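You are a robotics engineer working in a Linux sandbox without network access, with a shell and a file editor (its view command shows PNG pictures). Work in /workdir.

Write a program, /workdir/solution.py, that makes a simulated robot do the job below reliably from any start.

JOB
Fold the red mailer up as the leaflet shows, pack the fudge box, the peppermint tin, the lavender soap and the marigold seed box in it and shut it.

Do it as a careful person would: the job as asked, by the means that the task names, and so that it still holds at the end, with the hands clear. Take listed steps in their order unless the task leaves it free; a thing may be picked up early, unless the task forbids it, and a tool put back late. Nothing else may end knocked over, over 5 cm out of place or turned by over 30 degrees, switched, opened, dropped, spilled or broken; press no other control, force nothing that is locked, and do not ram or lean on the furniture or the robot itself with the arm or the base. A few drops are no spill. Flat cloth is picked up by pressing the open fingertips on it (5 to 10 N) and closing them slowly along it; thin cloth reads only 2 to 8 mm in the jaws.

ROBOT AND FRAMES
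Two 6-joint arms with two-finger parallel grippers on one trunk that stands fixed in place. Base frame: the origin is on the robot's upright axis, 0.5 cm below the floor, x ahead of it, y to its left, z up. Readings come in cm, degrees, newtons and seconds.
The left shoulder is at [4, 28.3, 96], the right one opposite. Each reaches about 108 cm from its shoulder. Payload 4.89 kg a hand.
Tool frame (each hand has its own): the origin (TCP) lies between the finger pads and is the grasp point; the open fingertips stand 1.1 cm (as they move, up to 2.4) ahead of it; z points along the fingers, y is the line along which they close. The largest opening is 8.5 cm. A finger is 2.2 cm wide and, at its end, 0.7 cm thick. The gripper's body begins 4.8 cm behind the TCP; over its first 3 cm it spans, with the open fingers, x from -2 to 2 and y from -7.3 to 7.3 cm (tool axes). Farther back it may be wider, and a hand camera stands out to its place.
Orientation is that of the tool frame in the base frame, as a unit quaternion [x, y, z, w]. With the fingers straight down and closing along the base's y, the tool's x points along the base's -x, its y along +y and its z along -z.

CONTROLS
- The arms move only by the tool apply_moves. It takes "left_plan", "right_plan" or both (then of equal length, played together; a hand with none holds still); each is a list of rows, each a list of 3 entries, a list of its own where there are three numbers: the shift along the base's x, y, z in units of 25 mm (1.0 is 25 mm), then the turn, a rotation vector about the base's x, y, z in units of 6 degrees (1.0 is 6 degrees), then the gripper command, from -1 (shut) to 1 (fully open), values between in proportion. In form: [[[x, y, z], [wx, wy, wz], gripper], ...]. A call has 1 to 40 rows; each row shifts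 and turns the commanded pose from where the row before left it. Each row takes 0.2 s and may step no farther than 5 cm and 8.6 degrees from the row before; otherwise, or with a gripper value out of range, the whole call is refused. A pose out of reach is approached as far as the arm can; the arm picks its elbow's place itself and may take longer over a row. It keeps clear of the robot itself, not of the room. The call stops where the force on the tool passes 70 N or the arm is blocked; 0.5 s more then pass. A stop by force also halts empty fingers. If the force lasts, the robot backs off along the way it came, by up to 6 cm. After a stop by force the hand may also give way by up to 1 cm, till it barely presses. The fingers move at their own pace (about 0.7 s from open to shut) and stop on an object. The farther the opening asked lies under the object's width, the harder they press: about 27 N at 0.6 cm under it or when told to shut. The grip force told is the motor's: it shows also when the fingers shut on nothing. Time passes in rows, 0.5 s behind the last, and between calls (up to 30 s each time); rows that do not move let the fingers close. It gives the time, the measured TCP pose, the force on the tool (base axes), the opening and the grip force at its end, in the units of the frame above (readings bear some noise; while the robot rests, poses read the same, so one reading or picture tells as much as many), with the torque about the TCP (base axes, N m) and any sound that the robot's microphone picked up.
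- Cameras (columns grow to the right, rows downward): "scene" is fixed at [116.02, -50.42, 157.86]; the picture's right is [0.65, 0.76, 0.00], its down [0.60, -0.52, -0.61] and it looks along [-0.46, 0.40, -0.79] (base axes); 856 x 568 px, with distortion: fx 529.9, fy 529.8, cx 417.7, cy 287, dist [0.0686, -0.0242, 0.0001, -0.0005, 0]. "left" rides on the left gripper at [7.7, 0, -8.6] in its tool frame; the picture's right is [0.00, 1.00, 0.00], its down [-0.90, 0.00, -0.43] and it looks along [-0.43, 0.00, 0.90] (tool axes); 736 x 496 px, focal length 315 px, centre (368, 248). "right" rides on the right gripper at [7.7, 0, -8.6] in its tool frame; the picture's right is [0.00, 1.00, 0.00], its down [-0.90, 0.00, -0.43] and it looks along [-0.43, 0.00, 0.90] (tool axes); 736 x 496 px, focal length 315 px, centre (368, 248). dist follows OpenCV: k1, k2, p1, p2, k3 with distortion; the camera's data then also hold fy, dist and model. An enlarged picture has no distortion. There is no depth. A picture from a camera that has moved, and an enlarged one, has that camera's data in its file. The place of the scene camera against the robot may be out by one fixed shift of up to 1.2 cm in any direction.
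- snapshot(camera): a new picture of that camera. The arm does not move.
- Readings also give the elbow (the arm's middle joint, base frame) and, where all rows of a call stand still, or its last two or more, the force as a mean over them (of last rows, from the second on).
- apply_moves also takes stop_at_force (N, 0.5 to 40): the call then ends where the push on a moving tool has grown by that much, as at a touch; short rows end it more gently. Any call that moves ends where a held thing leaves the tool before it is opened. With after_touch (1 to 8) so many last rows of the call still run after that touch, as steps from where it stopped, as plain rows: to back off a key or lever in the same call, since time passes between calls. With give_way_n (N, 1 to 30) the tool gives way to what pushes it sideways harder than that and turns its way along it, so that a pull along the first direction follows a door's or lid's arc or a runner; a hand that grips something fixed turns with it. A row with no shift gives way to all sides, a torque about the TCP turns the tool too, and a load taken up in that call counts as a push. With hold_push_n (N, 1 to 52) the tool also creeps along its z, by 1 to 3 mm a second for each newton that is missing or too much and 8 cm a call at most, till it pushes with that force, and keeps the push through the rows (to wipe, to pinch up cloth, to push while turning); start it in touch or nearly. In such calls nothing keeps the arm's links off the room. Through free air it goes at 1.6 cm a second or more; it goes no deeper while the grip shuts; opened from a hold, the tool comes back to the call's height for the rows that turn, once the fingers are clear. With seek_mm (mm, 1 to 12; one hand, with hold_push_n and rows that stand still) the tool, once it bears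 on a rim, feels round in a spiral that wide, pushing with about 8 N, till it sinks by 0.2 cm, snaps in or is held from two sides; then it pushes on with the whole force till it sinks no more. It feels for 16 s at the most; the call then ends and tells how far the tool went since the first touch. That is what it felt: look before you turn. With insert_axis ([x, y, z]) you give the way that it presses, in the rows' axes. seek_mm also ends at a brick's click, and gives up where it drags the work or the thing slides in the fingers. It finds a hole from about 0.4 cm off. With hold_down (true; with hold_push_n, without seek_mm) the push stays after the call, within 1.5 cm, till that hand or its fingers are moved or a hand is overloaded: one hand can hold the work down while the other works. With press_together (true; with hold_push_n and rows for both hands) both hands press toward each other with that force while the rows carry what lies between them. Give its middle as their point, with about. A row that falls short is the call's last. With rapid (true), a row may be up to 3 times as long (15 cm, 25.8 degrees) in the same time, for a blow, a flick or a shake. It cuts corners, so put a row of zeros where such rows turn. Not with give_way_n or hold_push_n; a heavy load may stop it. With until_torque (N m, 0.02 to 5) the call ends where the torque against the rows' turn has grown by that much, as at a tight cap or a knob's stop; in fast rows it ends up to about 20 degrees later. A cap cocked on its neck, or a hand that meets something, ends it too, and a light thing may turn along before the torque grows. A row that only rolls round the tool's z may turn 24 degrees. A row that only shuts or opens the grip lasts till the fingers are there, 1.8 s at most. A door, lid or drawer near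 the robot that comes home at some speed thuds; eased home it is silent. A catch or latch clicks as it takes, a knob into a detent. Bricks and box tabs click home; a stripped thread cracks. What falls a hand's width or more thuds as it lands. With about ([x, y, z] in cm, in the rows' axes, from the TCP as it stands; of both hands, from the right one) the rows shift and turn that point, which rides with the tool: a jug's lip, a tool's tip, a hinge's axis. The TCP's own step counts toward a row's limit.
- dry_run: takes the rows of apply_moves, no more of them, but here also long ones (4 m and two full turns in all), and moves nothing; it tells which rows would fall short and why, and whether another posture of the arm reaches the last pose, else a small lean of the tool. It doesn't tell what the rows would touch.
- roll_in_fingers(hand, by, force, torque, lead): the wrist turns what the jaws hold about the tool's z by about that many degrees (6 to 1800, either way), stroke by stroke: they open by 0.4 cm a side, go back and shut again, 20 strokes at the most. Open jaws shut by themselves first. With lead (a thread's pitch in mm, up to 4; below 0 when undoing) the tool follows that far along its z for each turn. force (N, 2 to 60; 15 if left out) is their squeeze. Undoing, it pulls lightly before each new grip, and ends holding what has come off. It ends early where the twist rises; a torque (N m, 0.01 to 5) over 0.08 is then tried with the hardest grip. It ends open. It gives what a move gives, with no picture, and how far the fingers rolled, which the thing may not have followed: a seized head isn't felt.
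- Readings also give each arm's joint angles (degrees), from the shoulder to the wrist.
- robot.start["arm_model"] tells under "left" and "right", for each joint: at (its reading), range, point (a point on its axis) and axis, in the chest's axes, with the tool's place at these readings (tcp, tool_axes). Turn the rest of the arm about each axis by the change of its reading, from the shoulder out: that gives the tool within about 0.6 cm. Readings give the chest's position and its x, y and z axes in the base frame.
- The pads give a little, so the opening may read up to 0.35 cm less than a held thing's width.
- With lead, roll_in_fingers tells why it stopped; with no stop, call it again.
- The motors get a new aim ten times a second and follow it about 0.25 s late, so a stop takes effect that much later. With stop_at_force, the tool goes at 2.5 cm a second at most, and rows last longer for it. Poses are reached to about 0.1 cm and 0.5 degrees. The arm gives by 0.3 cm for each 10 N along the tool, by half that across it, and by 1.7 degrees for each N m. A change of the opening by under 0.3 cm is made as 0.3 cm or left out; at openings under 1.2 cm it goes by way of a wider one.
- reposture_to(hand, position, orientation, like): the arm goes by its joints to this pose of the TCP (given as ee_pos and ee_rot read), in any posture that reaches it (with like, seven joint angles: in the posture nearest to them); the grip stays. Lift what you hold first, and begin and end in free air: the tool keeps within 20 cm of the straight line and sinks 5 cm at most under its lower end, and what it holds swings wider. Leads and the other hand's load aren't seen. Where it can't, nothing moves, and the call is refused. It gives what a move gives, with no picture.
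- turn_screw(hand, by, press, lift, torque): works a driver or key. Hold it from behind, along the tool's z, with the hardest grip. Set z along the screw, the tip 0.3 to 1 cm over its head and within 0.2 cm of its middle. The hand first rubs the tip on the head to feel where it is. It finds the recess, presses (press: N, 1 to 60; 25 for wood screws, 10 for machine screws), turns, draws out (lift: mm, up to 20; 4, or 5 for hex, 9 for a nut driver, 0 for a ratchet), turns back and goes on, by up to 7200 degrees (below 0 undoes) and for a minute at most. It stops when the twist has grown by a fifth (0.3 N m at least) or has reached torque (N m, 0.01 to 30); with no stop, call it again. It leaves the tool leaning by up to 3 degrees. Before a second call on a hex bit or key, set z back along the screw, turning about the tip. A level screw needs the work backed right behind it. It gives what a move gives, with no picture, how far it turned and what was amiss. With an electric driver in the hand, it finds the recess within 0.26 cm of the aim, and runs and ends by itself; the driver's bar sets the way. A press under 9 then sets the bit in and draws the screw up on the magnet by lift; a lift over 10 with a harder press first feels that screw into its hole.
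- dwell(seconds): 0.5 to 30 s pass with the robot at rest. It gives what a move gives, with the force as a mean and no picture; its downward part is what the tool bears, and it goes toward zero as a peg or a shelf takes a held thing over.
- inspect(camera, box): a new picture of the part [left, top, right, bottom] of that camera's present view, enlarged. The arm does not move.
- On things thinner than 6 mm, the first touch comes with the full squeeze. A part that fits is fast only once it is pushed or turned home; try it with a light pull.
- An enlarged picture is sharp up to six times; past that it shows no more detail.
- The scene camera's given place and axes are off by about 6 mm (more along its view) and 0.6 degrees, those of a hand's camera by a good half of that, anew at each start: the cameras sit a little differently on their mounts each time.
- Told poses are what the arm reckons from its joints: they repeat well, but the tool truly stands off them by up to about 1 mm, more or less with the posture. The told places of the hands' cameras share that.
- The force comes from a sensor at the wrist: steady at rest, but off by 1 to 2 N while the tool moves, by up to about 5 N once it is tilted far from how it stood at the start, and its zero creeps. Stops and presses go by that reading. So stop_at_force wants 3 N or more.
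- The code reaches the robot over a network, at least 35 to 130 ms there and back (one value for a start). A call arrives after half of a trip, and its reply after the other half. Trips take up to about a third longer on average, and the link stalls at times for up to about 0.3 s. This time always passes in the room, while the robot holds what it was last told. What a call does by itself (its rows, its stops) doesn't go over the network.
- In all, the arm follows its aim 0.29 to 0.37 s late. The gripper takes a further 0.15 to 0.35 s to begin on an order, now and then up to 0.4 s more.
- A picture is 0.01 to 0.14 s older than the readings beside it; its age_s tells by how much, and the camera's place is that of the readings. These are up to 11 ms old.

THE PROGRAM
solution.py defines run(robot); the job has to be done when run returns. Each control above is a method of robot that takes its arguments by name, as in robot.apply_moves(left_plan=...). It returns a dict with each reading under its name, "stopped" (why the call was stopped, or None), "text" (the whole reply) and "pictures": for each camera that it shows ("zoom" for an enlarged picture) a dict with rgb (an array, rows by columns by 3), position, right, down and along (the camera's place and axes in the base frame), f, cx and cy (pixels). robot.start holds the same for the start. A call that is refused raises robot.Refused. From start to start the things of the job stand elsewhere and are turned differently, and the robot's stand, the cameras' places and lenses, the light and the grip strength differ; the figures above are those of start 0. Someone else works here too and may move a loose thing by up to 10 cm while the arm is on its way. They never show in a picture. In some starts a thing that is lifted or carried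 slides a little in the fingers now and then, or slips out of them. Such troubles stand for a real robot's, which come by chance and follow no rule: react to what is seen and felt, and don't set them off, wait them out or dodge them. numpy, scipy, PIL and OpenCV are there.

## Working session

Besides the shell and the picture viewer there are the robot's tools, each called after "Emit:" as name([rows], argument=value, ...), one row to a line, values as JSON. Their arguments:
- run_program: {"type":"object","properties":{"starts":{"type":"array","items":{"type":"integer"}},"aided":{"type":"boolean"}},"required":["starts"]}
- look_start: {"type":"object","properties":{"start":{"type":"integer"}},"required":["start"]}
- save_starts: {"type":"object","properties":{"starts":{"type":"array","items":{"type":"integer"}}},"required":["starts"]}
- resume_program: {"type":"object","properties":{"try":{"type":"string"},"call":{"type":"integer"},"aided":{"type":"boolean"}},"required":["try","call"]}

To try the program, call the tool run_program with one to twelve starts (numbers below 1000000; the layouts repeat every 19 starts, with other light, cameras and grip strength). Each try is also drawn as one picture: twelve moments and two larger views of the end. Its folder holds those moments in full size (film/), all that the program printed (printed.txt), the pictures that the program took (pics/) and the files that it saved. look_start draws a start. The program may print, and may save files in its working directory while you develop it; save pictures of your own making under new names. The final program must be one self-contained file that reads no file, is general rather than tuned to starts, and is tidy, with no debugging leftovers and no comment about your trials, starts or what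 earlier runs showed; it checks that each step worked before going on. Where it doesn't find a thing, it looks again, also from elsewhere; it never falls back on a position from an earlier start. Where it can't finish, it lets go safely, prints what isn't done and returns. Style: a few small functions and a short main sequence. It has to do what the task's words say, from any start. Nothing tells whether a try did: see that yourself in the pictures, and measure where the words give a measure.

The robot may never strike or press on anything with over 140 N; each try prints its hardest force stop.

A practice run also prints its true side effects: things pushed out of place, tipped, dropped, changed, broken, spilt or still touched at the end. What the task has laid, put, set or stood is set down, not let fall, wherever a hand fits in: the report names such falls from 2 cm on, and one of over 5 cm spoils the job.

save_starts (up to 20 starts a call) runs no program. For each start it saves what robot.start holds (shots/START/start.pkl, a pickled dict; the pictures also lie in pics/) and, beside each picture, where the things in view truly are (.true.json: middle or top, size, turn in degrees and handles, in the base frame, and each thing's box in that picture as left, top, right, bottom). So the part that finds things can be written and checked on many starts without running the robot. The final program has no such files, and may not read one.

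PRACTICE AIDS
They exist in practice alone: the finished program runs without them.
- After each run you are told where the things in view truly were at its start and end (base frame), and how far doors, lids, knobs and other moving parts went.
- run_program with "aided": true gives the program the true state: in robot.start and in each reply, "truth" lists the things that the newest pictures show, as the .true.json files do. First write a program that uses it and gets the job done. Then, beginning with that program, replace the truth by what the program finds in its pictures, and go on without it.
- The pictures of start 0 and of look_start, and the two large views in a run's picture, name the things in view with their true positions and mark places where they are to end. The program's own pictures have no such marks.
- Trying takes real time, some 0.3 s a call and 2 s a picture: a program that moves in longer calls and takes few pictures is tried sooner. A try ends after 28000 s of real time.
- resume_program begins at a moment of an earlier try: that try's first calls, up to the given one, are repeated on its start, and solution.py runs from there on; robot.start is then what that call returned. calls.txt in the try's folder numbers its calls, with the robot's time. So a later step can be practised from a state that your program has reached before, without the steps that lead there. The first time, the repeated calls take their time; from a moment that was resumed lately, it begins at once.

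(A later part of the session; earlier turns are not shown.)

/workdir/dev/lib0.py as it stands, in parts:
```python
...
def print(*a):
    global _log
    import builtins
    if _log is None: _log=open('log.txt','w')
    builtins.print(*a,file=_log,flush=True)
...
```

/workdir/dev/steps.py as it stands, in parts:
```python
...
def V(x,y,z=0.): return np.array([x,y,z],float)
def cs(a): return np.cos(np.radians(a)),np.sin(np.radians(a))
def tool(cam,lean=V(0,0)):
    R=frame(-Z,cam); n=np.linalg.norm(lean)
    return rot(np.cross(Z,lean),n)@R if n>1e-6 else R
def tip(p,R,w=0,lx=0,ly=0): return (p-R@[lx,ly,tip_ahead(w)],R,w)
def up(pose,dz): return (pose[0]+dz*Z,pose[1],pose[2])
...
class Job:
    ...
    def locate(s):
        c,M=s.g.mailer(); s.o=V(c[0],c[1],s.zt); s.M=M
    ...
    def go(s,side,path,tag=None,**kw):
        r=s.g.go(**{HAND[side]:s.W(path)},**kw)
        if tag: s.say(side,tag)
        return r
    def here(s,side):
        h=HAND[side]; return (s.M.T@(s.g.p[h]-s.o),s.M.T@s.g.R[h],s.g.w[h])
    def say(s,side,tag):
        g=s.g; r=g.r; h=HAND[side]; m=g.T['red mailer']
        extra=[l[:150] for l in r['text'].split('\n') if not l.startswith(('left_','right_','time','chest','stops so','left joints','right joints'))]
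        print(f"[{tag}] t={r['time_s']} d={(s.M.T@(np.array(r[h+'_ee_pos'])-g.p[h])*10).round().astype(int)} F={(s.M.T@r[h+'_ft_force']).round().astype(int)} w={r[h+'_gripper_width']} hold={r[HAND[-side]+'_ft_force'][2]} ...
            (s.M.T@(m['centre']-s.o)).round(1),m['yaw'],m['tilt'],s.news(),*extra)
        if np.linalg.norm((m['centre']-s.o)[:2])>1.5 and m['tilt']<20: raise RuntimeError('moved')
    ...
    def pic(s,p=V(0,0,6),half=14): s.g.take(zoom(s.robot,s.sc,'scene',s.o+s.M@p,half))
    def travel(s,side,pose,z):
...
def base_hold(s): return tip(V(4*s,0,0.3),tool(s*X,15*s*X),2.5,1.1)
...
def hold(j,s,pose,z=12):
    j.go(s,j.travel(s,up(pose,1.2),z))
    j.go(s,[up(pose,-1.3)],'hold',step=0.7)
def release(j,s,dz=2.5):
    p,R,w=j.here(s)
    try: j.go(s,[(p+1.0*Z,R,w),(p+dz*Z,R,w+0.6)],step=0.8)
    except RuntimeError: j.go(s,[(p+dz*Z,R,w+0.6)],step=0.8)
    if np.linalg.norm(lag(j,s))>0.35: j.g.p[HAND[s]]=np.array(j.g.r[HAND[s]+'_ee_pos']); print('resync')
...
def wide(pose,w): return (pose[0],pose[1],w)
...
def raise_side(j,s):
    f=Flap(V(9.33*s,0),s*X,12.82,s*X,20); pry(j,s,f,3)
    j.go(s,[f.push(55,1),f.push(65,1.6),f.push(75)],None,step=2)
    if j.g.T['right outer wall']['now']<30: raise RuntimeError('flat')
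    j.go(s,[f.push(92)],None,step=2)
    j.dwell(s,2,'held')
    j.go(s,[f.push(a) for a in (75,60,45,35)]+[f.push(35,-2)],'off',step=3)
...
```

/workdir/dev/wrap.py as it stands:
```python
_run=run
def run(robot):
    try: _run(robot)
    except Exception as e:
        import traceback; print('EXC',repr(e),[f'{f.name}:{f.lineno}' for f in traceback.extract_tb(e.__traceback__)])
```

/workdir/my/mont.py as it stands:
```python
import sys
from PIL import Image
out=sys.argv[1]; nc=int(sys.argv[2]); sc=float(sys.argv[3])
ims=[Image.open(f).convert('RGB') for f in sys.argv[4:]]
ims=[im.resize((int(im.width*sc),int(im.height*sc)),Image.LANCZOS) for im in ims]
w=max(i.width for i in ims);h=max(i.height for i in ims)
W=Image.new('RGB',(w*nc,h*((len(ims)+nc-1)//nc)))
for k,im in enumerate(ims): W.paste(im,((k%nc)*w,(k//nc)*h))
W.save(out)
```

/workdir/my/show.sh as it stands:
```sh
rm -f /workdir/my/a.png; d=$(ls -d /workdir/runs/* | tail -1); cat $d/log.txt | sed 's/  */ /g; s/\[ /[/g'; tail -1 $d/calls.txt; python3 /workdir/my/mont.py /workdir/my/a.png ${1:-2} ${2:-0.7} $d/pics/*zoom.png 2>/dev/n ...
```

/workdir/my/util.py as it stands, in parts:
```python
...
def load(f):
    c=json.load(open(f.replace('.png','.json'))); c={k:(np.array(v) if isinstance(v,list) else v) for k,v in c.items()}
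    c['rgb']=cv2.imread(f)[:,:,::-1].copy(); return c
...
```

```bash
cd /workdir; cat my/model.py; cat my/util.py; cat runs/024_start55/calls.txt | tail -40; cat runs/024_start55/log.txt | tail -40
```

```text
import builtins,itertools
ZT=0
exec(open('/workdir/dev/lib0.py').read()); exec(open('/workdir/dev/steps.py').read()); exec(open('/workdir/dev/kin.py').read()); print=builtins.print
import cv2
def fill(poly):
    poly=np.array(poly,np.float32); lo,hi=poly.min(0),poly.max(0)
    P=[(x,y) for x in np.arange(lo[0],hi[0],.6) for y in np.arange(lo[1],hi[1],.6) if cv2.pointPolygonTest(poly,(float(x),float(y)),False)>0]
    for a,b in zip(poly,np.roll(poly,1,0)): P+=list(np.linspace(a,b,int(np.linalg.norm(a-b)/.4)+2))
    return np.c_[np.array(P),np.full(len(P),.15)]
def rect(x0,x1,y0,y1): return [(x0,y0),(x1,y0),(x1,y1),(x0,y1)]
EAR=[(9,5.88),(9,11.63),(11.65,11.45),(14.08,10.05),(14.08,6.27),(13.65,5.88)]
WING=[(8.2,12.25),(9.05,12.42),(9.9,12.8),(10.7,13.4),(11.6,14.28),(12.5,15.47),(13.38,16.86),(13.38,20.3),(8.17,22.15)]
TK=[(7.6,22.95),(7.53,26.45),(7.36,27.2),(6.9,27.85),(6.2,28.3),(5.4,28.45)]
PAN={'base':(None,None,None,rect(-9.33,9.33,-5.65,5.65)),'fw':('base',V(0,-5.65,.15),-X,rect(-9,9,-11.9,-5.65)),'bw':('base',V(0,5.65,.15),X,rect(-9,9,5.65,11.95)),
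 'l':('bw',V(0,11.95,.15),X,rect(-8.17,8.17,11.95,22.92)),'tf':('l',V(0,22.92,.15),X,TK+[(-x,y) for x,y in TK[::-1]])}
for s,c in((1,'r'),(-1,'l')):
    m=lambda P,e=1:[(s*x,e*y) for x,y in P]
    PAN[c+'fe']=('fw',V(9*s,0,.15),-s*Y,m(EAR,-1)); PAN[c+'be']=('bw',V(9*s,0,.15),-s*Y,m(EAR)); PAN[c+'lw']=('l',V(8.17*s,0,.15),-s*Y,m(WING))
    PAN[c+'ow']=('base',V(9.33*s,0,.15),-s*Y,m(rect(9.33,15.62,-5.7,5.7))); PAN[c+'wt']=(c+'ow',V(15.62*s,0,.15),-s*Y,m(rect(15.62,16.32,-5.3,5.3)))
    PAN[c+'iw']=(c+'wt',V(16.32*s,0,.15),-s*Y,m([(16.32,-5.3),(22.15,-4.95),(22.15,4.95),(16.32,5.3)]))
PTS={k:fill(v[3]) for k,v in PAN.items()}
def box(**A):
    T={};out={}
    for k,(par,h,ax,_) in PAN.items():
        if par is None: R,t=np.eye(3),np.zeros(3)
        else:
            r=rot(ax,A.get(k,0)); R0,t0=T[par]; R,t=R0@r,t0+R0@(h-r@h)
        T[k]=R,t; out[k]=PTS[k]@R.T+t
    return out
def boxes(w):
    t=tip_ahead(w);h=w/2
    B=[(-1.1,1.1,h,h+.7,t-3.75,t),(-.8,.8,h+.5,h+1.3,t-2.5,t-.6),(-1.35,1.35,h+.5,h+2,t-3.7,t-2.5),(-1.95,1.95,h,h+3,t-5,t-3.7),(-1.95,1.95,h*.6,.4*w+4.2,t-6.5,t-5),(-1.95,1.95,0,.25*w+5.3,min(t-8,-5.6),t-6.5),
       (-1.4,1.4,0,.13*w+6.2,-7.4,-5.6),(-3,3,0,4.2,-9,-6),(-3.8,3.8,0,2.2,-18,-7.5),(-2.2,2.2,0,3.8,-18,-7.5),(-5.7,-3.7,0,1.7,-10.8,-7.5),(7,10.1,0,1.3,-11.6,-8),(3,7,0,.5,-11.5,-9.5),(-5,5,0,5,-30,-18)]
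    B=np.array(B); return B[:,::2],B[:,1::2]
def cloud(pose):
    p,R,w=pose; lo,hi=boxes(w); G=np.array(list(itertools.product((0,.5,1),repeat=3)))
    P=(lo[:,None]+G*(hi-lo)[:,None]).reshape(-1,3); return np.r_[P,P*[1,-1,1]]@R.T+p
def dist(pose,P,skip=0):
    p,R,w=pose; lo,hi=boxes(w); Q=(P-p)@R; Q[:,1]=abs(Q[:,1])
    d=np.maximum(lo[skip:,None]-Q,Q-hi[skip:,None]); return (np.linalg.norm(np.maximum(d,0),axis=-1)+np.minimum(d.max(-1),0)).min()
def clear(pose,B,touch=()):
    D={k:dist(pose,P,3 if k in touch else 0) for k,P in B.items()}; D['table']=cloud(pose)[:,2].min(); return D
def brief(D,lim=2): return ' '.join(f'{k}={v:.1f}' for k,v in sorted(D.items(),key=lambda x:x[1]) if v<lim)
import json,pickle,numpy as np,cv2
def truth(i):
    T={}
    for c in ['left','right','scene']:
        for t in json.load(open(f'/workdir/shots/{i}/pics/000_{c}.true.json'))['things']: T[t['name']]=t
    return T
def start(i): return pickle.load(open(f'/workdir/shots/{i}/start.pkl','rb'))
def load(f):
    c=json.load(open(f.replace('.png','.json'))); c={k:(np.array(v) if isinstance(v,list) else v) for k,v in c.items()}
    c['rgb']=cv2.imread(f)[:,:,::-1].copy(); return c
def proj(c,P):
    d=np.asarray(P,float)-c['position']; z=d@c['along']; x=d@c['right']/z; y=d@c['down']/z
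    if 'dist' in c:
        k1,k2,p1,p2,k3=c['dist']; r=x*x+y*y; s=1+k1*r+k2*r*r+k3*r**3
        x,y=x*s+2*p1*x*y+p2*(r+2*x*x),y*s+p1*(r+2*y*y)+2*p2*x*y
        x=np.where(r>1.5,1e3,x)
    x=np.where(z<1,1e3,x)
    return np.stack([c['cx']+c['f']*x,c['cy']+c.get('fy',c['f'])*y],-1)
def warp(c,P):
    uv=proj(c,P).astype(np.float32); return cv2.remap(c['rgb'],uv[...,0]-.5,uv[...,1]-.5,cv2.INTER_LINEAR)
67 150.2 s apply_moves
68 154.8 s dwell
69 154.9 s inspect
70 157.5 s apply_moves
71 157.6 s snapshot
72 159.8 s apply_moves
73 162.2 s apply_moves
74 163.9 s apply_moves
75 168.5 s dwell
76 171.1 s apply_moves
77 173.3 s apply_moves
78 176.3 s apply_moves
79 177.8 s apply_moves
80 182.0 s apply_moves
81 183.6 s apply_moves
82 185.4 s apply_moves
83 187.2 s apply_moves
84 190.6 s apply_moves
85 192.7 s apply_moves
86 194.7 s apply_moves
87 195.9 s apply_moves
88 198.5 s dwell
89 201.1 s apply_moves
90 205.1 s apply_moves
91 207.2 s apply_moves
92 208.8 s apply_moves
93 210.4 s apply_moves
94 212.0 s apply_moves
95 213.4 s apply_moves
96 213.4 s inspect
97 215.6 s apply_moves
98 217.4 s apply_moves
99 217.5 s inspect
100 218.7 s apply_moves
101 220.6 s apply_moves
102 222.0 s apply_moves
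103 222.1 s inspect
104 224.9 s apply_moves
105 226.2 s apply_moves
106 226.3 s inspect
[off] t=171.1 d=[1 0 0] F=[-3 -2 -1] w=0.0 hold=25.0 [0.  0.1 0.1] -66.0 0 bw=76 fw=80 lbe=85 lfe=89 rbe=87 rfe=90
resync
[hold] t=177.8 d=[ 1  1 12] F=[-3 -5 24] w=2.59 hold=-1.3 [0.1 0.2 0.1] -66.0 0 
  table -0.27 F [ 0.3  0.2 -0.2]
  edge -0.02 F [ 9.2 -0.4  0.1]
[pried] t=190.6 d=[2 0 1] F=[ 2 -1  0] w=1.29 hold=26.2 [-0.1  0.   0.1] -66.0 0 riw=8 row=3 rwt=8
[45] t=192.7 d=[1 0 0] F=[-1  0 -1] w=1.29 hold=25.3 [-0.1  0.   0.1] -66.0 0 riw=12 row=32 rwt=13
[held] t=198.5 d=[ 0  0 -1] F=[-1 -1 -1] w=1.29 hold=25.3 [-0.1  0.   0.1] -66.0 0 riw=6 row=87 rwt=6
[off] t=201.1 d=[ 0 -1  0] F=[-2  0 -1] w=1.29 hold=25.3 [-0.1  0.   0.1] -66.0 0 riw=1 rwt=1
[at side] t=205.1 d=[ 0  0 -1] F=[-1 -1  0] w=4.29 hold=25.7 [-0.1  0.   0.1] -66.0 0 row=44
[up] t=207.2 d=[ 0  0 -1] F=[-1 -1  0] w=4.29 hold=25.5 [-0.1  0.   0.1] -66.0 0 riw=3 row=86 rwt=4
[roll 8.5 11] t=208.8 d=[1 0 0] F=[0 0 0] w=4.29 hold=25.4 [-0.1  0.   0.1] -66.0 0 rbe=92 rfe=92 riw=8 row=91 rwt=9
[roll 6.5 10] t=210.4 d=[1 0 0] F=[ 0 -1  1] w=4.29 hold=25.1 [-0.1  0.   0.1] -66.0 0 rbe=101 rfe=106 riw=13 row=93 rwt=24
[roll 5 8.5] t=212.0 d=[1 0 0] F=[ 0 -1  1] w=5.0 hold=25.5 [-0.1  0.   0.1] -66.0 0 rwt=49
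[roll 4.6 7] t=213.4 d=[1 0 0] F=[-2  0  2] w=5.4 hold=25.3 [-0.1  0.   0.1] -66.0 0 rbe=103 rfe=98 row=91 rwt=70
[roll 4.9 5.5] t=215.6 d=[1 0 0] F=[-2  0  3] w=5.11 hold=25.3 [-0.1  0.   0.1] -66.0 0 rbe=97 rfe=91 riw=46 row=90 rwt=62
[roll 5.8 4.2] t=217.4 d=[1 0 1] F=[-1  0  3] w=4.25 hold=25.7 [-0.1  0.   0.1] -66.0 0 rbe=90 riw=74 rwt=57
[roll 7 3.2] t=218.7 d=[-1  0  3] F=[-4 -3  8] w=2.85 hold=24.5 [0.  0.1 0.1] -66.0 0 riw=99 rwt=50
[roll 8.3 3] t=220.6 d=[-2  0  3] F=[-6 -1  9] w=1.78 hold=24.5 [0.2 0.1 0.1] -66.0 0 rfe=90 riw=116 rwt=48
[roll 9 3] t=222.0 d=[1 1 3] F=[ 0 -1  8] w=0.89 hold=24.4 [0.2 0.1 0.1] -66.0 0 bw=78 riw=125 rwt=54
[released] t=226.2 d=[ 1  0 -1] F=[0 0 0] w=3.03 hold=24.8 [0.2 0.1 0.1] -66.0 0 rbe=87 riw=68 row=52 rwt=35
[end] t=226.2 d=[ 1  0 -1] F=[0 0 0] w=3.03 hold=24.8 [0.2 0.1 0.1] -66.0 0 
```

```bash
cd /workdir; bash my/show.sh 2 0.7 | tail -1; ls runs/024_start55 runs/024_start55/pics; python3 -c "
import json
for t in json.load(open('shots/55/pics/000_scene.true.json'))['things']: print(t)
"
```

```text
106 226.3 s inspect
runs/024_start55:
calls.txt
film
film.png
log.txt
pics
printed.txt
solution.py

runs/024_start55/pics:
097_scene.json
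097_scene.png
127_zoom.json
127_zoom.png
130_zoom.json
130_zoom.png
134_zoom.json
134_zoom.png
138_zoom.json
138_zoom.png
{'name': 'red mailer', 'centre': [54.5, 0.7, 73.8], 'size': [18.6, 11.3, 0.3], 'yaw': -109.0, 'tilt': 0, 'foot_top_z': [73.7, 74.0], 'box': [337, 325, 476, 414]}
{'name': 'fudge box', 'centre': [34.1, -12.2, 74.6], 'size': [6.7, 4.0, 1.8], 'yaw': 161.0, 'tilt': 0, 'foot_top_z': [73.7, 75.5], 'box': [442, 460, 495, 524]}
{'name': 'red mailer inside', 'top': [54.8, 0.6, 74.0], 'size': [14.2, 8.6], 'yaw': -109.0}
{'name': 'peppermint tin', 'centre': [37.5, 14.6, 74.5], 'size': [6.5, 4.2, 1.7], 'yaw': 40.0, 'tilt': 0, 'foot_top_z': [73.7, 75.3], 'box': [257, 409, 302, 461]}
{'name': 'lavender soap', 'centre': [94.4, 14.3, 74.7], 'size': [6.2, 3.9, 2.1], 'yaw': -48.0, 'tilt': 0, 'foot_top_z': [73.7, 75.7], 'box': [370, 212, 404, 234]}
{'name': 'marigold seed box', 'centre': [105.2, -10.5, 74.5], 'size': [6.0, 4.0, 1.7], 'yaw': 95.0, 'tilt': 0, 'foot_top_z': [73.7, 75.4], 'box': [494, 201, 522, 219]}
{'name': 'mailer leaflet', 'centre': [72.0, 36.1, 86.9], 'size': [42.0, 19.3, 26.5], 'yaw': -4.0, 'tilt': 0, 'foot_top_z': [73.7, 100.2], 'box': [92, 94, 337, 360]}
{'name': 'red mailer left inner wall', 'centre': [60.8, 19.0, 73.8], 'handles': [[61.6, 21.2, 73.8]], 'moves': 'turns', 'axis': [0.94, -0.33, 0.0], 'pivot': [59.8, 16.1, 73.8], 'now': 0.0, 'shut_open': [90.0, 0.0], 'box': [277, 301, 344, 349]}
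{'name': 'red mailer left wall top', 'centre': [59.7, 15.8, 73.8], 'moves': 'turns', 'axis': [0.94, -0.33, 0.0], 'pivot': [59.6, 15.4, 73.8], 'now': 0.0, 'shut_open': [90.0, 0.0], 'box': [304, 312, 347, 350]}
{'name': 'red mailer right inner wall', 'centre': [48.1, -17.7, 73.8], 'handles': [[47.3, -19.9, 73.8]], 'moves': 'turns', 'axis': [-0.94, 0.33, 0.0], 'pivot': [49.1, -14.7, 73.8], 'now': -0.0, 'shut_open': [90.0, 0.0], 'box': [484, 382, 555, 451]}
{'name': 'red mailer left outer wall', 'centre': [58.6, 12.5, 73.8], 'moves': 'turns', 'axis': [0.94, -0.33, 0.0], 'pivot': [57.5, 9.5, 73.8], 'now': -0.0, 'shut_open': [90.0, 0.0], 'box': [305, 312, 378, 366]}
{'name': 'red mailer left front ear', 'centre': [50.0, 14.4, 73.8], 'handles': [[51.1, 16.1, 73.8]], 'moves': 'turns', 'axis': [0.94, -0.33, 0.0], 'pivot': [49.0, 12.1, 73.8], 'now': -0.0, 'shut_open': [90.0, 0.0], 'box': [294, 356, 337, 392]}
{'name': 'red mailer right back ear', 'centre': [58.9, -13.0, 73.8], 'handles': [[57.9, -14.7, 73.8]], 'moves': 'turns', 'axis': [-0.94, 0.33, 0.0], 'pivot': [59.9, -10.7, 73.8], 'now': 0.0, 'shut_open': [90.0, 0.0], 'box': [475, 341, 516, 374]}
{'name': 'red mailer right wall top', 'centre': [49.2, -14.4, 73.8], 'moves': 'turns', 'axis': [-0.94, 0.33, 0.0], 'pivot': [49.3, -14.1, 73.8], 'now': -0.0, 'shut_open': [90.0, 0.0], 'box': [481, 381, 516, 433]}
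{'name': 'red mailer right lid wing', 'centre': [67.5, -15.0, 73.8], 'handles': [[67.9, -17.5, 73.8]], 'moves': 'turns', 'axis': [-0.94, 0.33, 0.0], 'pivot': [68.1, -12.7, 73.8], 'now': 0.0, 'shut_open': [90.0, 0.0], 'box': [488, 305, 537, 341]}
{'name': 'red mailer right outer wall', 'centre': [50.4, -11.1, 73.8], 'moves': 'turns', 'axis': [-0.94, 0.33, 0.0], 'pivot': [51.4, -8.1, 73.8], 'now': -0.0, 'shut_open': [90.0, 0.0], 'box': [440, 365, 514, 433]}
```

View /workdir/my/a.png

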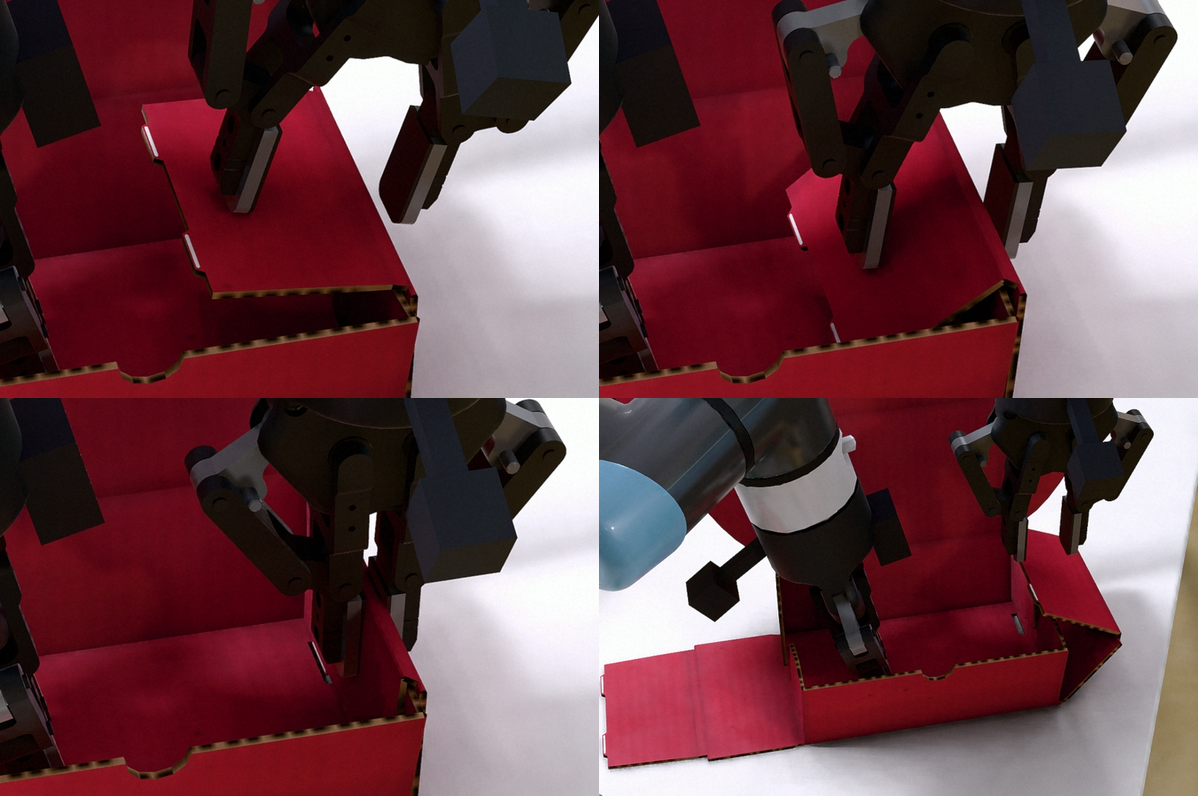

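```bash
cd /workdir; cat > dev/e4.py <<'EOF'
ZT=73.65
def run(robot):
    j=Job(robot); g=j.g
    g.w['right']=0
    p=j.here(1); print(p)
    for dz in (-.5,-.9,-1.3,-1.7):
        j.go(1,[up(p,dz)],f'down {dz}',step=.2)
    j.pic(V(8,0,4),6)
    j.go(1,[wide(up(p,-1),2.5)]*4,'open'); j.go(1,[wide(up(p,8),2.5)],'released')
    j.pic(V(8,0,4),6); j.say(1,'end')
EOF
cat dev/lib0.py dev/steps.py dev/e4.py dev/wrap.py > solution.py
```

```text
(no output)
```

Emit:
resume_program(try="024_start55", call=102, aided=true)

```text
start 55: the program ran to its end; ended at 231 s after 9 calls; force stops 0; side effects: gift box is still touched; picture: runs/025_start55/film.png
truly, at the start (base frame, cm): red mailer middle [54.5, 0.7, 73.8], turned -109.0 degrees; fudge box middle [34.1, -12.2, 74.6], turned 161.0 degrees; red mailer inside top [54.8, 0.6, 74.0], turned -109.0 degrees; peppermint tin middle [37.5, 14.6, 74.5], turned 40.0 degrees; lavender soap middle [94.4, 14.3, 74.7], turned -48.0 degrees; marigold seed box middle [105.2, -10.5, 74.5], turned 95.0 degrees; mailer leaflet middle [72.0, 36.1, 86.9], turned -4.0 degrees; red mailer left inner wall middle [60.8, 19.0, 73.8], turned to 0.0 degrees (shut 90.0, open 0.0); red mailer left wall top middle [59.7, 15.8, 73.8], turned to 0.0 degrees (shut 90.0, open 0.0); red mailer right inner wall middle [48.1, -17.7, 73.8], turned to -0.0 degrees (shut 90.0, open 0.0); red mailer left outer wall middle [58.6, 12.5, 73.8], turned to -0.0 degrees (shut 90.0, open 0.0); red mailer left front ear middle [50.0, 14.4, 73.8], turned to -0.0 degrees (shut 90.0, open 0.0); red mailer right back ear middle [58.9, -13.0, 73.8], turned to 0.0 degrees (shut 90.0, open 0.0); red mailer right wall top middle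 [49.2, -14.4, 73.8], turned to -0.0 degrees (shut 90.0, open 0.0); red mailer right lid wing middle [67.5, -15.0, 73.8], turned to 0.0 degrees (shut 90.0, open 0.0); red mailer right outer wall middle [50.4, -11.1, 73.8], turned to -0.0 degrees (shut 90.0, open 0.0)
truly, at the end (base frame, cm): red mailer middle [58.2, -2.3, 73.8], turned -66.0 degrees; fudge box middle [31.3, -6.9, 74.6], turned 159.0 degrees; red mailer inside top [58.6, -2.2, 74.0], turned -66.0 degrees; peppermint tin middle [37.5, 14.6, 74.5], turned 40.0 degrees; red mailer left front ear middle [51.2, 4.4, 77.2], turned to 89.2 degrees (shut 90.0, open 0.0); red mailer right inner wall middle [62.4, -11.8, 80.6], turned to 72.0 degrees (shut 90.0, open 0.0); red mailer left back ear middle [57.8, 7.6, 77.2], turned to 85.1 degrees (shut 90.0, open 0.0); red mailer front wall middle [52.6, -4.8, 76.9], turned to 81.0 degrees (shut 90.0, open 0.0); red mailer back wall middle [63.8, 0.2, 76.9], turned to 80.9 degrees (shut 90.0, open 0.0); red mailer right lid wing middle [69.3, -8.9, 85.5], turned to 0.1 degrees (shut 90.0, open 0.0); red mailer right wall top middle [63.6, -14.4, 79.1], turned to 34.7 degrees (shut 90.0, open 0.0); red mailer left outer wall middle [53.1, 9.1, 73.8], turned to 0.1 degrees (shut 90.0, open 0.0); red mailer right front ear middle [58.5, -12.1, 77.2], turned to 88.1 degrees (shut 90.0, open 0.0); red mailer right back ear middle [65.2, -9.2, 77.2], turned to 87.4 degrees (shut 90.0, open 0.0); red mailer right outer wall middle [62.8, -12.6, 76.3], turned to 51.9 degrees (shut 90.0, open 0.0); red mailer lid middle [65.0, 0.7, 85.5], turned to 0.8 degrees (shut 90.0, open 0.0)
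truly, parts that move: red mailer left inner wall turns from 90 (shut) to 0 (open) degrees: 0 at the start, 0 to 0.4 on the way, 0.3 at the end; red mailer left wall top turns from 90 (shut) to 0 (open) degrees: 0 at the start, -0.4 to 0 on the way, -0.4 at the end; red mailer right inner wall turns from 90 (shut) to 0 (open) degrees: -0 at the start, -0 to 124.7 on the way, 72 at the end; red mailer left outer wall turns from 90 (shut) to 0 (open) degrees: -0 at the start, -0 to 0.1 on the way, 0.1 at the end; red mailer left front ear turns from 90 (shut) to 0 (open) degrees: -0 at the start, -0 to 89.3 on the way, 89.2 at the end; red mailer right back ear turns from 90 (shut) to 0 (open) degrees: 0 at the start, 0 to 103 on the way, 87.4 at the end; red mailer right wall top turns from 90 (shut) to 0 (open) degrees: -0 at the start, -0.3 to 70.2 on the way, 34.7 at the end; red mailer right lid wing turns from 90 (shut) to 0 (open) degrees: 0 at the start, 0 to 0.1 on the way, 0.1 at the end
```

```bash
cd /workdir; bash my/show.sh 2 0.7
```

```text
(array([8.97, -0.39, 5.7 ]), array([[0. , -1. , 0.01],
 [-1. , -0. , -0. ],
 [0. , -0.01, -1. ]]), 0)
[down -0.5] t=223.5 d=[0 0 5] F=[0 -5 21] w=0.89 hold=24.3 [0. 0. 0.1] -66.0 0 bw=78 fw=80 lbe=85 lfe=89 rbe=90 rfe=90 riw=124 row=90 rwt=56
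[down -0.9] t=224.8 d=[0 0 9] F=[1 -6 28] w=0.89 hold=23.8 [0. 0. 0.1] -66.0 0 
[down -1.3] t=226.0 d=[0 0 13] F=[1 -8 38] w=0.89 hold=23.3 [0. 0. 0.1] -66.0 0 
[down -1.7] t=227.4 d=[0 0 17] F=[1 -10 44] w=0.89 hold=23.3 [0. 0. 0.1] -66.0 0 bw=80
[open] t=229.1 d=[-1 -1 -4] F=[-2 -1 0] w=2.55 hold=24.9 [0. 0. 0.1] -66.0 0 riw=115 rwt=52
[released] t=230.5 d=[-1 -1 -4] F=[0 0 0] w=2.55 hold=25.2 [0. 0. 0.1] -66.0 0 rbe=87 rfe=88 riw=72 row=52 rwt=35
[end] t=230.5 d=[-1 -1 -4] F=[0 0 0] w=2.55 hold=25.2 [0. 0. 0.1] -66.0 0 
111 230.6 s inspect
```

```bash
cd /workdir; cat > dev/e4.py <<'EOF'
ZT=73.65
def run(robot):
    j=Job(robot); g=j.g; s=1
    def grip(xi,z,w,lean):
        R=tool(-Y,V(s*lean,0)); k=np.sign(R[0,1]*s)
        return tip(V(s*xi,-0.3,z),R,w,0,-k*w/2)
    for xi,z,w,lean in ((8.5,11,4.3,15),(6.8,9.5,3.7,20),(6.6,8.2,3.3,20),(6.9,7.2,3,20),(7.2,6.4,2.6,20),(7.5,5.8,2.25,15),(7.8,5.2,1.9,10),(8.1,4.4,1.55,5),(8.35,3.5,1.22,0),(8.35,2.5,1.22,0),(8.35,2,1.22,0),(9,2,0,0)):
        j.go(s,[grip(xi,z,w,lean)]*2,f'roll {xi} {z}',step=.5)
        if z in (6.4,4.4) or w==0: j.pic(V(8*s,0,4),6)
    j.go(s,[grip(7.5,3,3,0)]*4); j.go(s,[grip(7.5,10,3,0)],'released')
    j.pic(V(8,0,4),6); j.say(1,'end')
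EOF
cat dev/lib0.py dev/steps.py dev/e4.py dev/wrap.py > solution.py
```

```text
(no output)
```

Emit:
resume_program(try="024_start55", call=91, aided=true)

```text
start 55: the program ran to its end; ended at 229 s after 19 calls; force stops 0; side effects: gift box is still touched; picture: runs/026_start55/film.png
truly, at the start (base frame, cm): red mailer middle [54.5, 0.7, 73.8], turned -109.0 degrees; fudge box middle [34.1, -12.2, 74.6], turned 161.0 degrees; red mailer inside top [54.8, 0.6, 74.0], turned -109.0 degrees; peppermint tin middle [37.5, 14.6, 74.5], turned 40.0 degrees; lavender soap middle [94.4, 14.3, 74.7], turned -48.0 degrees; marigold seed box middle [105.2, -10.5, 74.5], turned 95.0 degrees; mailer leaflet middle [72.0, 36.1, 86.9], turned -4.0 degrees; red mailer left inner wall middle [60.8, 19.0, 73.8], turned to 0.0 degrees (shut 90.0, open 0.0); red mailer left wall top middle [59.7, 15.8, 73.8], turned to 0.0 degrees (shut 90.0, open 0.0); red mailer right inner wall middle [48.1, -17.7, 73.8], turned to -0.0 degrees (shut 90.0, open 0.0); red mailer left outer wall middle [58.6, 12.5, 73.8], turned to -0.0 degrees (shut 90.0, open 0.0); red mailer left front ear middle [50.0, 14.4, 73.8], turned to -0.0 degrees (shut 90.0, open 0.0); red mailer right back ear middle [58.9, -13.0, 73.8], turned to 0.0 degrees (shut 90.0, open 0.0); red mailer right wall top middle [49.2, -14.4, 73.8], turned to -0.0 degrees (shut 90.0, open 0.0); red mailer right lid wing middle [67.5, -15.0, 73.8], turned to 0.0 degrees (shut 90.0, open 0.0); red mailer right outer wall middle [50.4, -11.1, 73.8], turned to -0.0 degrees (shut 90.0, open 0.0)
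truly, at the end (base frame, cm): red mailer middle [58.1, -2.2, 73.8], turned -66.0 degrees; fudge box middle [31.3, -6.9, 74.6], turned 159.0 degrees; red mailer inside top [58.5, -2.0, 74.0], turned -66.0 degrees; peppermint tin middle [37.5, 14.6, 74.5], turned 40.0 degrees; red mailer right inner wall middle [62.3, -11.7, 80.7], turned to 68.2 degrees (shut 90.0, open 0.0); red mailer left front ear middle [51.1, 4.6, 77.2], turned to 89.2 degrees (shut 90.0, open 0.0); red mailer left back ear middle [57.7, 7.7, 77.2], turned to 85.1 degrees (shut 90.0, open 0.0); red mailer front wall middle [52.5, -4.7, 76.9], turned to 80.6 degrees (shut 90.0, open 0.0); red mailer back wall middle [63.7, 0.3, 76.9], turned to 80.2 degrees (shut 90.0, open 0.0); red mailer right wall top middle [63.5, -14.2, 79.1], turned to 35.9 degrees (shut 90.0, open 0.0); red mailer right lid wing middle [69.3, -8.7, 85.5], turned to 0.1 degrees (shut 90.0, open 0.0); red mailer left outer wall middle [53.0, 9.2, 73.8], turned to 0.0 degrees (shut 90.0, open 0.0); red mailer right front ear middle [58.4, -12.0, 77.2], turned to 88.0 degrees (shut 90.0, open 0.0); red mailer right back ear middle [65.2, -9.0, 77.2], turned to 87.3 degrees (shut 90.0, open 0.0); red mailer right outer wall middle [62.7, -12.5, 76.3], turned to 52.1 degrees (shut 90.0, open 0.0); red mailer lid middle [65.0, 0.9, 85.4], turned to 0.8 degrees (shut 90.0, open 0.0)
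truly, parts that move: red mailer left inner wall turns from 90 (shut) to 0 (open) degrees: 0 at the start, 0 to 0.4 on the way, 0.3 at the end; red mailer left wall top turns from 90 (shut) to 0 (open) degrees: 0 at the start, -0.4 to 0 on the way, -0.4 at the end; red mailer right inner wall turns from 90 (shut) to 0 (open) degrees: -0 at the start, -0 to 122.9 on the way, 68.2 at the end; red mailer left outer wall turns from 90 (shut) to 0 (open) degrees: -0 at the start, -0 to -0 on the way, 0 at the end; red mailer left front ear turns from 90 (shut) to 0 (open) degrees: -0 at the start, -0 to 89.3 on the way, 89.2 at the end; red mailer right back ear turns from 90 (shut) to 0 (open) degrees: 0 at the start, 0 to 101 on the way, 87.3 at the end; red mailer right wall top turns from 90 (shut) to 0 (open) degrees: -0 at the start, -0.3 to 71.2 on the way, 35.9 at the end; red mailer right lid wing turns from 90 (shut) to 0 (open) degrees: 0 at the start, 0 to 0.1 on the way, 0.1 at the end
```

```bash
cd /workdir; bash my/show.sh 2 0.7
```

```text
[roll 8.5 11] t=209.3 d=[0 0 0] F=[0 0 0] w=4.29 hold=25.7 [0. 0. 0.1] -66.0 0 bw=76 fw=80 lbe=85 lfe=89 rbe=93 rfe=94 riw=8 row=91 rwt=10
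[roll 6.8 9.5] t=211.3 d=[0 -1 1] F=[0 1 1] w=3.66 hold=25.3 [0. 0. 0.1] -66.0 0 rbe=101 rfe=106 riw=13 row=93 rwt=26
[roll 6.6 8.2] t=212.9 d=[0 0 1] F=[-1 -1 3] w=3.29 hold=25.3 [0. 0. 0.1] -66.0 0 rwt=43
[roll 6.9 7.2] t=214.3 d=[0 0 2] F=[-3 1 3] w=3.0 hold=25.5 [0. 0. 0.1] -66.0 0 rbe=97 rfe=93 row=90 rwt=61
[roll 7.2 6.4] t=215.6 d=[-1 0 3] F=[-3 -1 7] w=2.63 hold=25.3 [0. 0. 0.1] -66.0 0 rfe=90 riw=18 row=88 rwt=71
[roll 7.5 5.8] t=216.9 d=[0 0 4] F=[-2 -1 8] w=2.26 hold=25.2 [0. 0. 0.1] -66.0 0 rbe=93 riw=48 rwt=63
[roll 7.8 5.2] t=218.8 d=[0 0 4] F=[-2 -1 10] w=1.89 hold=24.9 [0. 0. 0.1] -66.0 0 rbe=89 riw=80 rwt=56
[roll 8.1 4.4] t=220.2 d=[-1 0 9] F=[-4 -4 21] w=1.55 hold=24.7 [0. 0. 0.1] -66.0 0 riw=98 rwt=51
[roll 8.35 3.5] t=221.7 d=[-1 0 17] F=[-2 -9 38] w=1.48 hold=23.7 [0. 0. 0.1] -66.0 0 riw=106
[roll 8.35 2.5] t=223.1 d=[-1 1 24] F=[-2 -11 54] w=1.44 hold=23.5 [0. 0.1 0.1] -66.0 0 bw=77 riw=109
[roll 8.35 2] t=224.2 d=[-1 2 22] F=[-5 -6 48] w=1.41 hold=24.1 [0. 0.1 0.1] -66.0 0 riw=113 rwt=54
[roll 9 2] t=226.2 d=[0 3 19] F=[-2 -6 42] w=0.89 hold=23.9 [0. 0.1 0.1] -66.0 0 bw=79 riw=123 row=90 rwt=56
[released] t=229.1 d=[1 -1 -1] F=[-1 -1 0] w=3.03 hold=25.2 [0.1 0.1 0.1] -66.0 0 rbe=87 rfe=88 riw=68 row=52 rwt=36
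[end] t=229.1 d=[1 -1 -1] F=[-1 -1 0] w=3.03 hold=25.2 [0.1 0.1 0.1] -66.0 0 
110 229.2 s inspect
```

View /workdir/my/a.png

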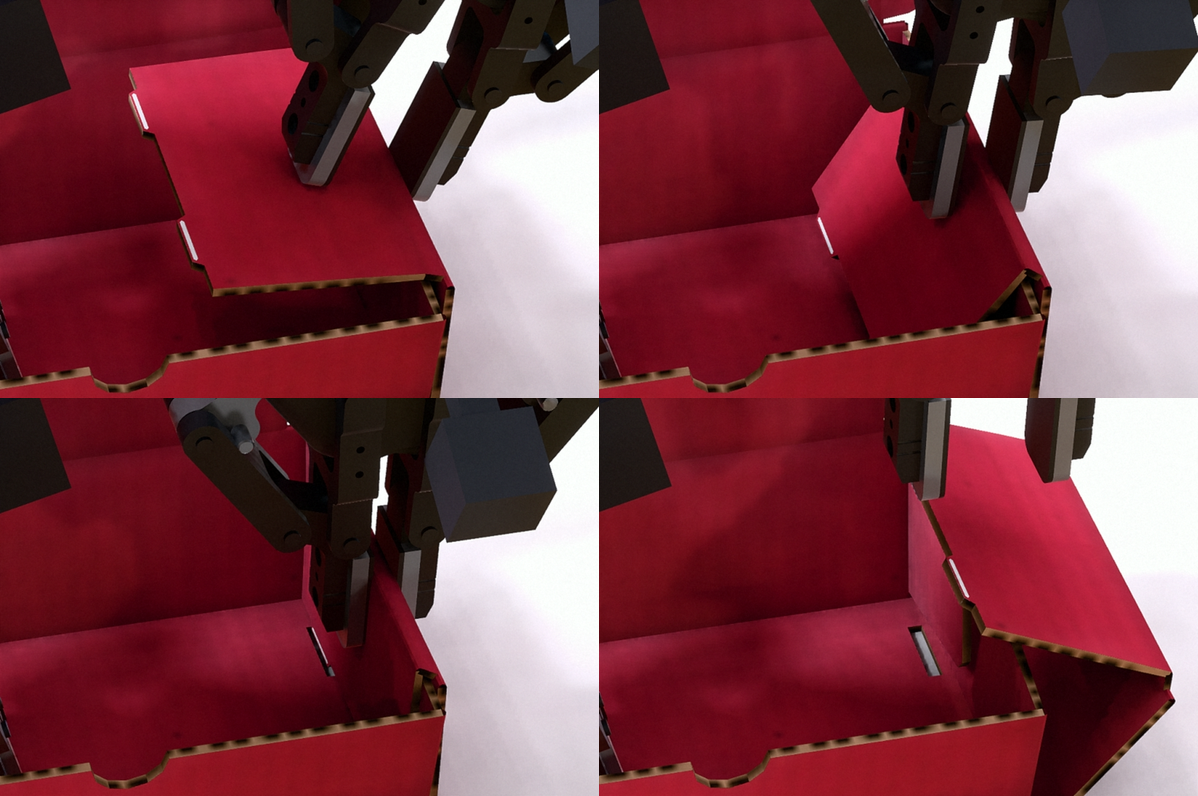

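```bash
cd /workdir; cat > dev/e4.py <<'EOF'
ZT=73.65
def nudge(j,s,e):
    R=tool(-Y,50*s*X)
    P=lambda x,y:tip(V(s*x,e*y,3),R)
    j.go(s,[P(17,0),P(17,10),P(7.3,10)])
    j.go(s,[P(7.3,6.8)],'nudged',step=1)
    j.go(s,[P(7.3,10),P(17,10),P(17,0)],'off')
def run(robot):
    j=Job(robot); g=j.g; s=1
    nudge(j,1,1); nudge(j,1,-1)
    release(j,-1)
    hold(j,-1,base_hold(-1),9)
    j.locate()
    raise_side(j,1)
    def grip(xi,z,w,lean):
        R=tool(-Y,V(s*lean,0)); k=np.sign(R[0,1]*s)
        return tip(V(s*xi,-0.3,z),R,w,0,-k*w/2)
    def push(a,r=11):
        c,n=cs(a); return grip(9.33+r*c+1.2,.15+r*n,4.3,15)
    j.go(s,j.travel(s,push(35,15),8)+[push(35,11)],'at side')
    j.go(s,[push(a) for a in (50,65,80,90)],'up',step=2)
    for xi,z,w,lean in ((8.5,11,4.3,15),(6.8,9.5,3.7,20),(6.6,8.2,3.3,20),(6.9,7.2,3,20),(7.2,6.4,2.6,20),(7.5,5.8,2.25,15),(7.8,5.2,1.9,10),(8.1,4.6,1.55,5),(8.35,4.2,1.22,0),(9,4.2,0,0)):
        j.go(s,[grip(xi,z,w,lean)]*2,f'roll {xi} {z}',step=.5)
        if z in (6.4,4.6) or w==0: j.pic(V(8*s,0,4),6)
    j.go(s,[grip(7.5,4.2,3,0)]*4); j.go(s,[grip(7.5,10,3,0)],'released')
    j.pic(V(8,0,4),6); j.say(1,'end')
EOF
cat dev/lib0.py dev/steps.py dev/e4.py dev/wrap.py > solution.py
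```

```text
(no output)
```

Emit:
resume_program(try="024_start55", call=76, aided=true)

```text
start 55: the program ran to its end; ended at 232 s after 30 calls; force stops 0; side effects: gift box is still touched; gift box right inner is still touched; gift box lid is still touched; picture: runs/027_start55/film.png
truly, at the start (base frame, cm): red mailer middle [54.5, 0.7, 73.8], turned -109.0 degrees; fudge box middle [34.1, -12.2, 74.6], turned 161.0 degrees; red mailer inside top [54.8, 0.6, 74.0], turned -109.0 degrees; peppermint tin middle [37.5, 14.6, 74.5], turned 40.0 degrees; lavender soap middle [94.4, 14.3, 74.7], turned -48.0 degrees; marigold seed box middle [105.2, -10.5, 74.5], turned 95.0 degrees; mailer leaflet middle [72.0, 36.1, 86.9], turned -4.0 degrees; red mailer left inner wall middle [60.8, 19.0, 73.8], turned to 0.0 degrees (shut 90.0, open 0.0); red mailer left wall top middle [59.7, 15.8, 73.8], turned to 0.0 degrees (shut 90.0, open 0.0); red mailer right inner wall middle [48.1, -17.7, 73.8], turned to -0.0 degrees (shut 90.0, open 0.0); red mailer left outer wall middle [58.6, 12.5, 73.8], turned to -0.0 degrees (shut 90.0, open 0.0); red mailer left front ear middle [50.0, 14.4, 73.8], turned to -0.0 degrees (shut 90.0, open 0.0); red mailer right back ear middle [58.9, -13.0, 73.8], turned to 0.0 degrees (shut 90.0, open 0.0); red mailer right wall top middle [49.2, -14.4, 73.8], turned to -0.0 degrees (shut 90.0, open 0.0); red mailer right lid wing middle [67.5, -15.0, 73.8], turned to 0.0 degrees (shut 90.0, open 0.0); red mailer right outer wall middle [50.4, -11.1, 73.8], turned to -0.0 degrees (shut 90.0, open 0.0)
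truly, at the end (base frame, cm): red mailer middle [58.1, -2.2, 73.8], turned -66.0 degrees; fudge box middle [31.3, -6.9, 74.6], turned 159.0 degrees; red mailer inside top [58.4, -2.0, 74.0], turned -66.0 degrees; peppermint tin middle [37.5, 14.6, 74.5], turned 40.0 degrees; red mailer right wall top middle [61.8, -10.6, 80.1], turned to 90.6 degrees (shut 90.0, open 0.0); red mailer right inner wall middle [60.7, -8.1, 78.1], turned to 40.9 degrees (shut 90.0, open 0.0); red mailer right outer wall middle [61.9, -10.8, 77.0], turned to 88.0 degrees (shut 90.0, open 0.0); red mailer right front ear middle [58.8, -11.7, 76.8], turned to 90.0 degrees (shut 90.0, open 0.0); red mailer left front ear middle [51.5, 4.8, 76.8], turned to 89.2 degrees (shut 90.0, open 0.0); red mailer front wall middle [52.9, -4.5, 76.9], turned to 89.8 degrees (shut 90.0, open 0.0); red mailer left back ear middle [57.5, 7.7, 77.1], turned to 85.1 degrees (shut 90.0, open 0.0); red mailer back wall middle [63.5, 0.3, 77.0], turned to 83.9 degrees (shut 90.0, open 0.0); red mailer right lid wing middle [68.6, -9.0, 85.6], turned to 0.4 degrees (shut 90.0, open 0.0); red mailer left outer wall middle [53.0, 9.3, 73.8], turned to 0.0 degrees (shut 90.0, open 0.0); red mailer lid middle [64.3, 0.6, 85.5], turned to 0.5 degrees (shut 90.0, open 0.0); red mailer left wall top middle [51.6, 12.5, 73.8], turned to -0.4 degrees (shut 90.0, open 0.0)
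truly, parts that move: red mailer left inner wall turns from 90 (shut) to 0 (open) degrees: 0 at the start, 0 to 0.4 on the way, 0.4 at the end; red mailer left wall top turns from 90 (shut) to 0 (open) degrees: 0 at the start, -0.4 to 0 on the way, -0.4 at the end; red mailer right inner wall turns from 90 (shut) to 0 (open) degrees: -0 at the start, -0 to 41 on the way, 40.9 at the end; red mailer left outer wall turns from 90 (shut) to 0 (open) degrees: -0 at the start, -0 to 0.1 on the way, 0 at the end; red mailer left front ear turns from 90 (shut) to 0 (open) degrees: -0 at the start, -0 to 89.3 on the way, 89.2 at the end; red mailer right back ear turns from 90 (shut) to 0 (open) degrees: 0 at the start, 0 to 90.1 on the way, 89.2 at the end; red mailer right wall top turns from 90 (shut) to 0 (open) degrees: -0 at the start, -0.3 to 90.6 on the way, 90.6 at the end; red mailer right lid wing turns from 90 (shut) to 0 (open) degrees: 0 at the start, 0 to 1.2 on the way, 0.4 at the end
```

```bash
cd /workdir; bash my/show.sh 2 0.7
```

```text
[nudged] t=174.9 d=[0 1 -1] F=[-2 0 -1] w=0.0 hold=25.7 [0. 0. 0.1] -66.0 0 bw=92 lbe=85 lfe=89 rbe=87 rfe=90
[off] t=177.1 d=[0 0 0] F=[-3 -2 -1] w=0.0 hold=25.1 [0. 0. 0.1] -66.0 0 
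[nudged] t=180.9 d=[0 -1 0] F=[-4 -2 -1] w=0.0 hold=25.1 [0. 0. 0.1] -66.0 0 fw=90
[off] t=184.0 d=[0 0 0] F=[-3 -2 -1] w=0.0 hold=25.1 [0. 0. 0.1] -66.0 0 
resync
[hold] t=190.6 d=[1 0 12] F=[-5 -2 25] w=2.59 hold=-1.7 [0. 0.1 0.1] -66.0 0 bw=83
 table -0.19 F [0.3 0.4 -0.1]
 edge 0.03 F [10.5 1.4 0.1]
[pried] t=204.1 d=[3 0 1] F=[6 0 0] w=1.29 hold=26.9 [-0.1 0. 0.1] -66.0 0 riw=9 rwt=9
[45] t=206.3 d=[0 0 0] F=[0 -1 0] w=1.29 hold=26.2 [-0.1 0. 0.1] -66.0 0 riw=14 row=28 rwt=19
[held] t=212.0 d=[0 0 -1] F=[-1 -1 0] w=1.29 hold=26.3 [-0.1 0. 0.1] -66.0 0 riw=6 row=84 rwt=12
[off] t=214.6 d=[0 0 0] F=[-2 -1 0] w=1.29 hold=25.8 [-0.1 0. 0.1] -66.0 0 riw=1 rwt=6
[at side] t=218.6 d=[0 1 -1] F=[-2 0 0] w=4.29 hold=26.1 [-0.1 0. 0.1] -66.0 0 row=43
[up] t=220.8 d=[0 1 -1] F=[-1 -1 0] w=4.29 hold=26.0 [-0.1 0. 0.1] -66.0 0 riw=3 row=83 rwt=9
[roll 8.5 11] t=222.8 d=[1 1 -1] F=[0 0 0] w=4.29 hold=26.6 [-0.1 0. 0.1] -66.0 0 rbe=90 riw=6 row=90 rwt=12
[roll 6.8 9.5] t=224.8 d=[1 0 0] F=[-1 -1 2] w=3.66 hold=26.1 [-0.1 0. 0.1] -66.0 0 riw=13 rwt=30
[roll 6.6 8.2] t=226.4 d=[1 0 0] F=[-1 -1 3] w=3.29 hold=26.3 [-0.1 0. 0.1] -66.0 0 rwt=47
[roll 6.9 7.2] t=227.8 d=[1 0 1] F=[-2 0 3] w=3.0 hold=25.9 [-0.1 0. 0.1] -66.0 0 riw=11 rwt=64
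[roll 7.2 6.4] t=229.1 d=[0 0 1] F=[-2 0 3] w=2.63 hold=26.2 [-0.1 0. 0.1] -66.0 0 row=86 rwt=85
[roll 7.5 5.8] t=230.4 d=[0 0 3] F=[-3 -2 8] w=2.33 hold=25.7 [-0.1 0. 0.1] -66.0 0 riw=22
STOP stopped in row 2 (right hand): the held thing left the tool; the commanded pose is now the measured one
EXC RuntimeError('stop') ['run:252', 'run:246', 'go:84', 'go:43']
106 232.1 s apply_moves
```

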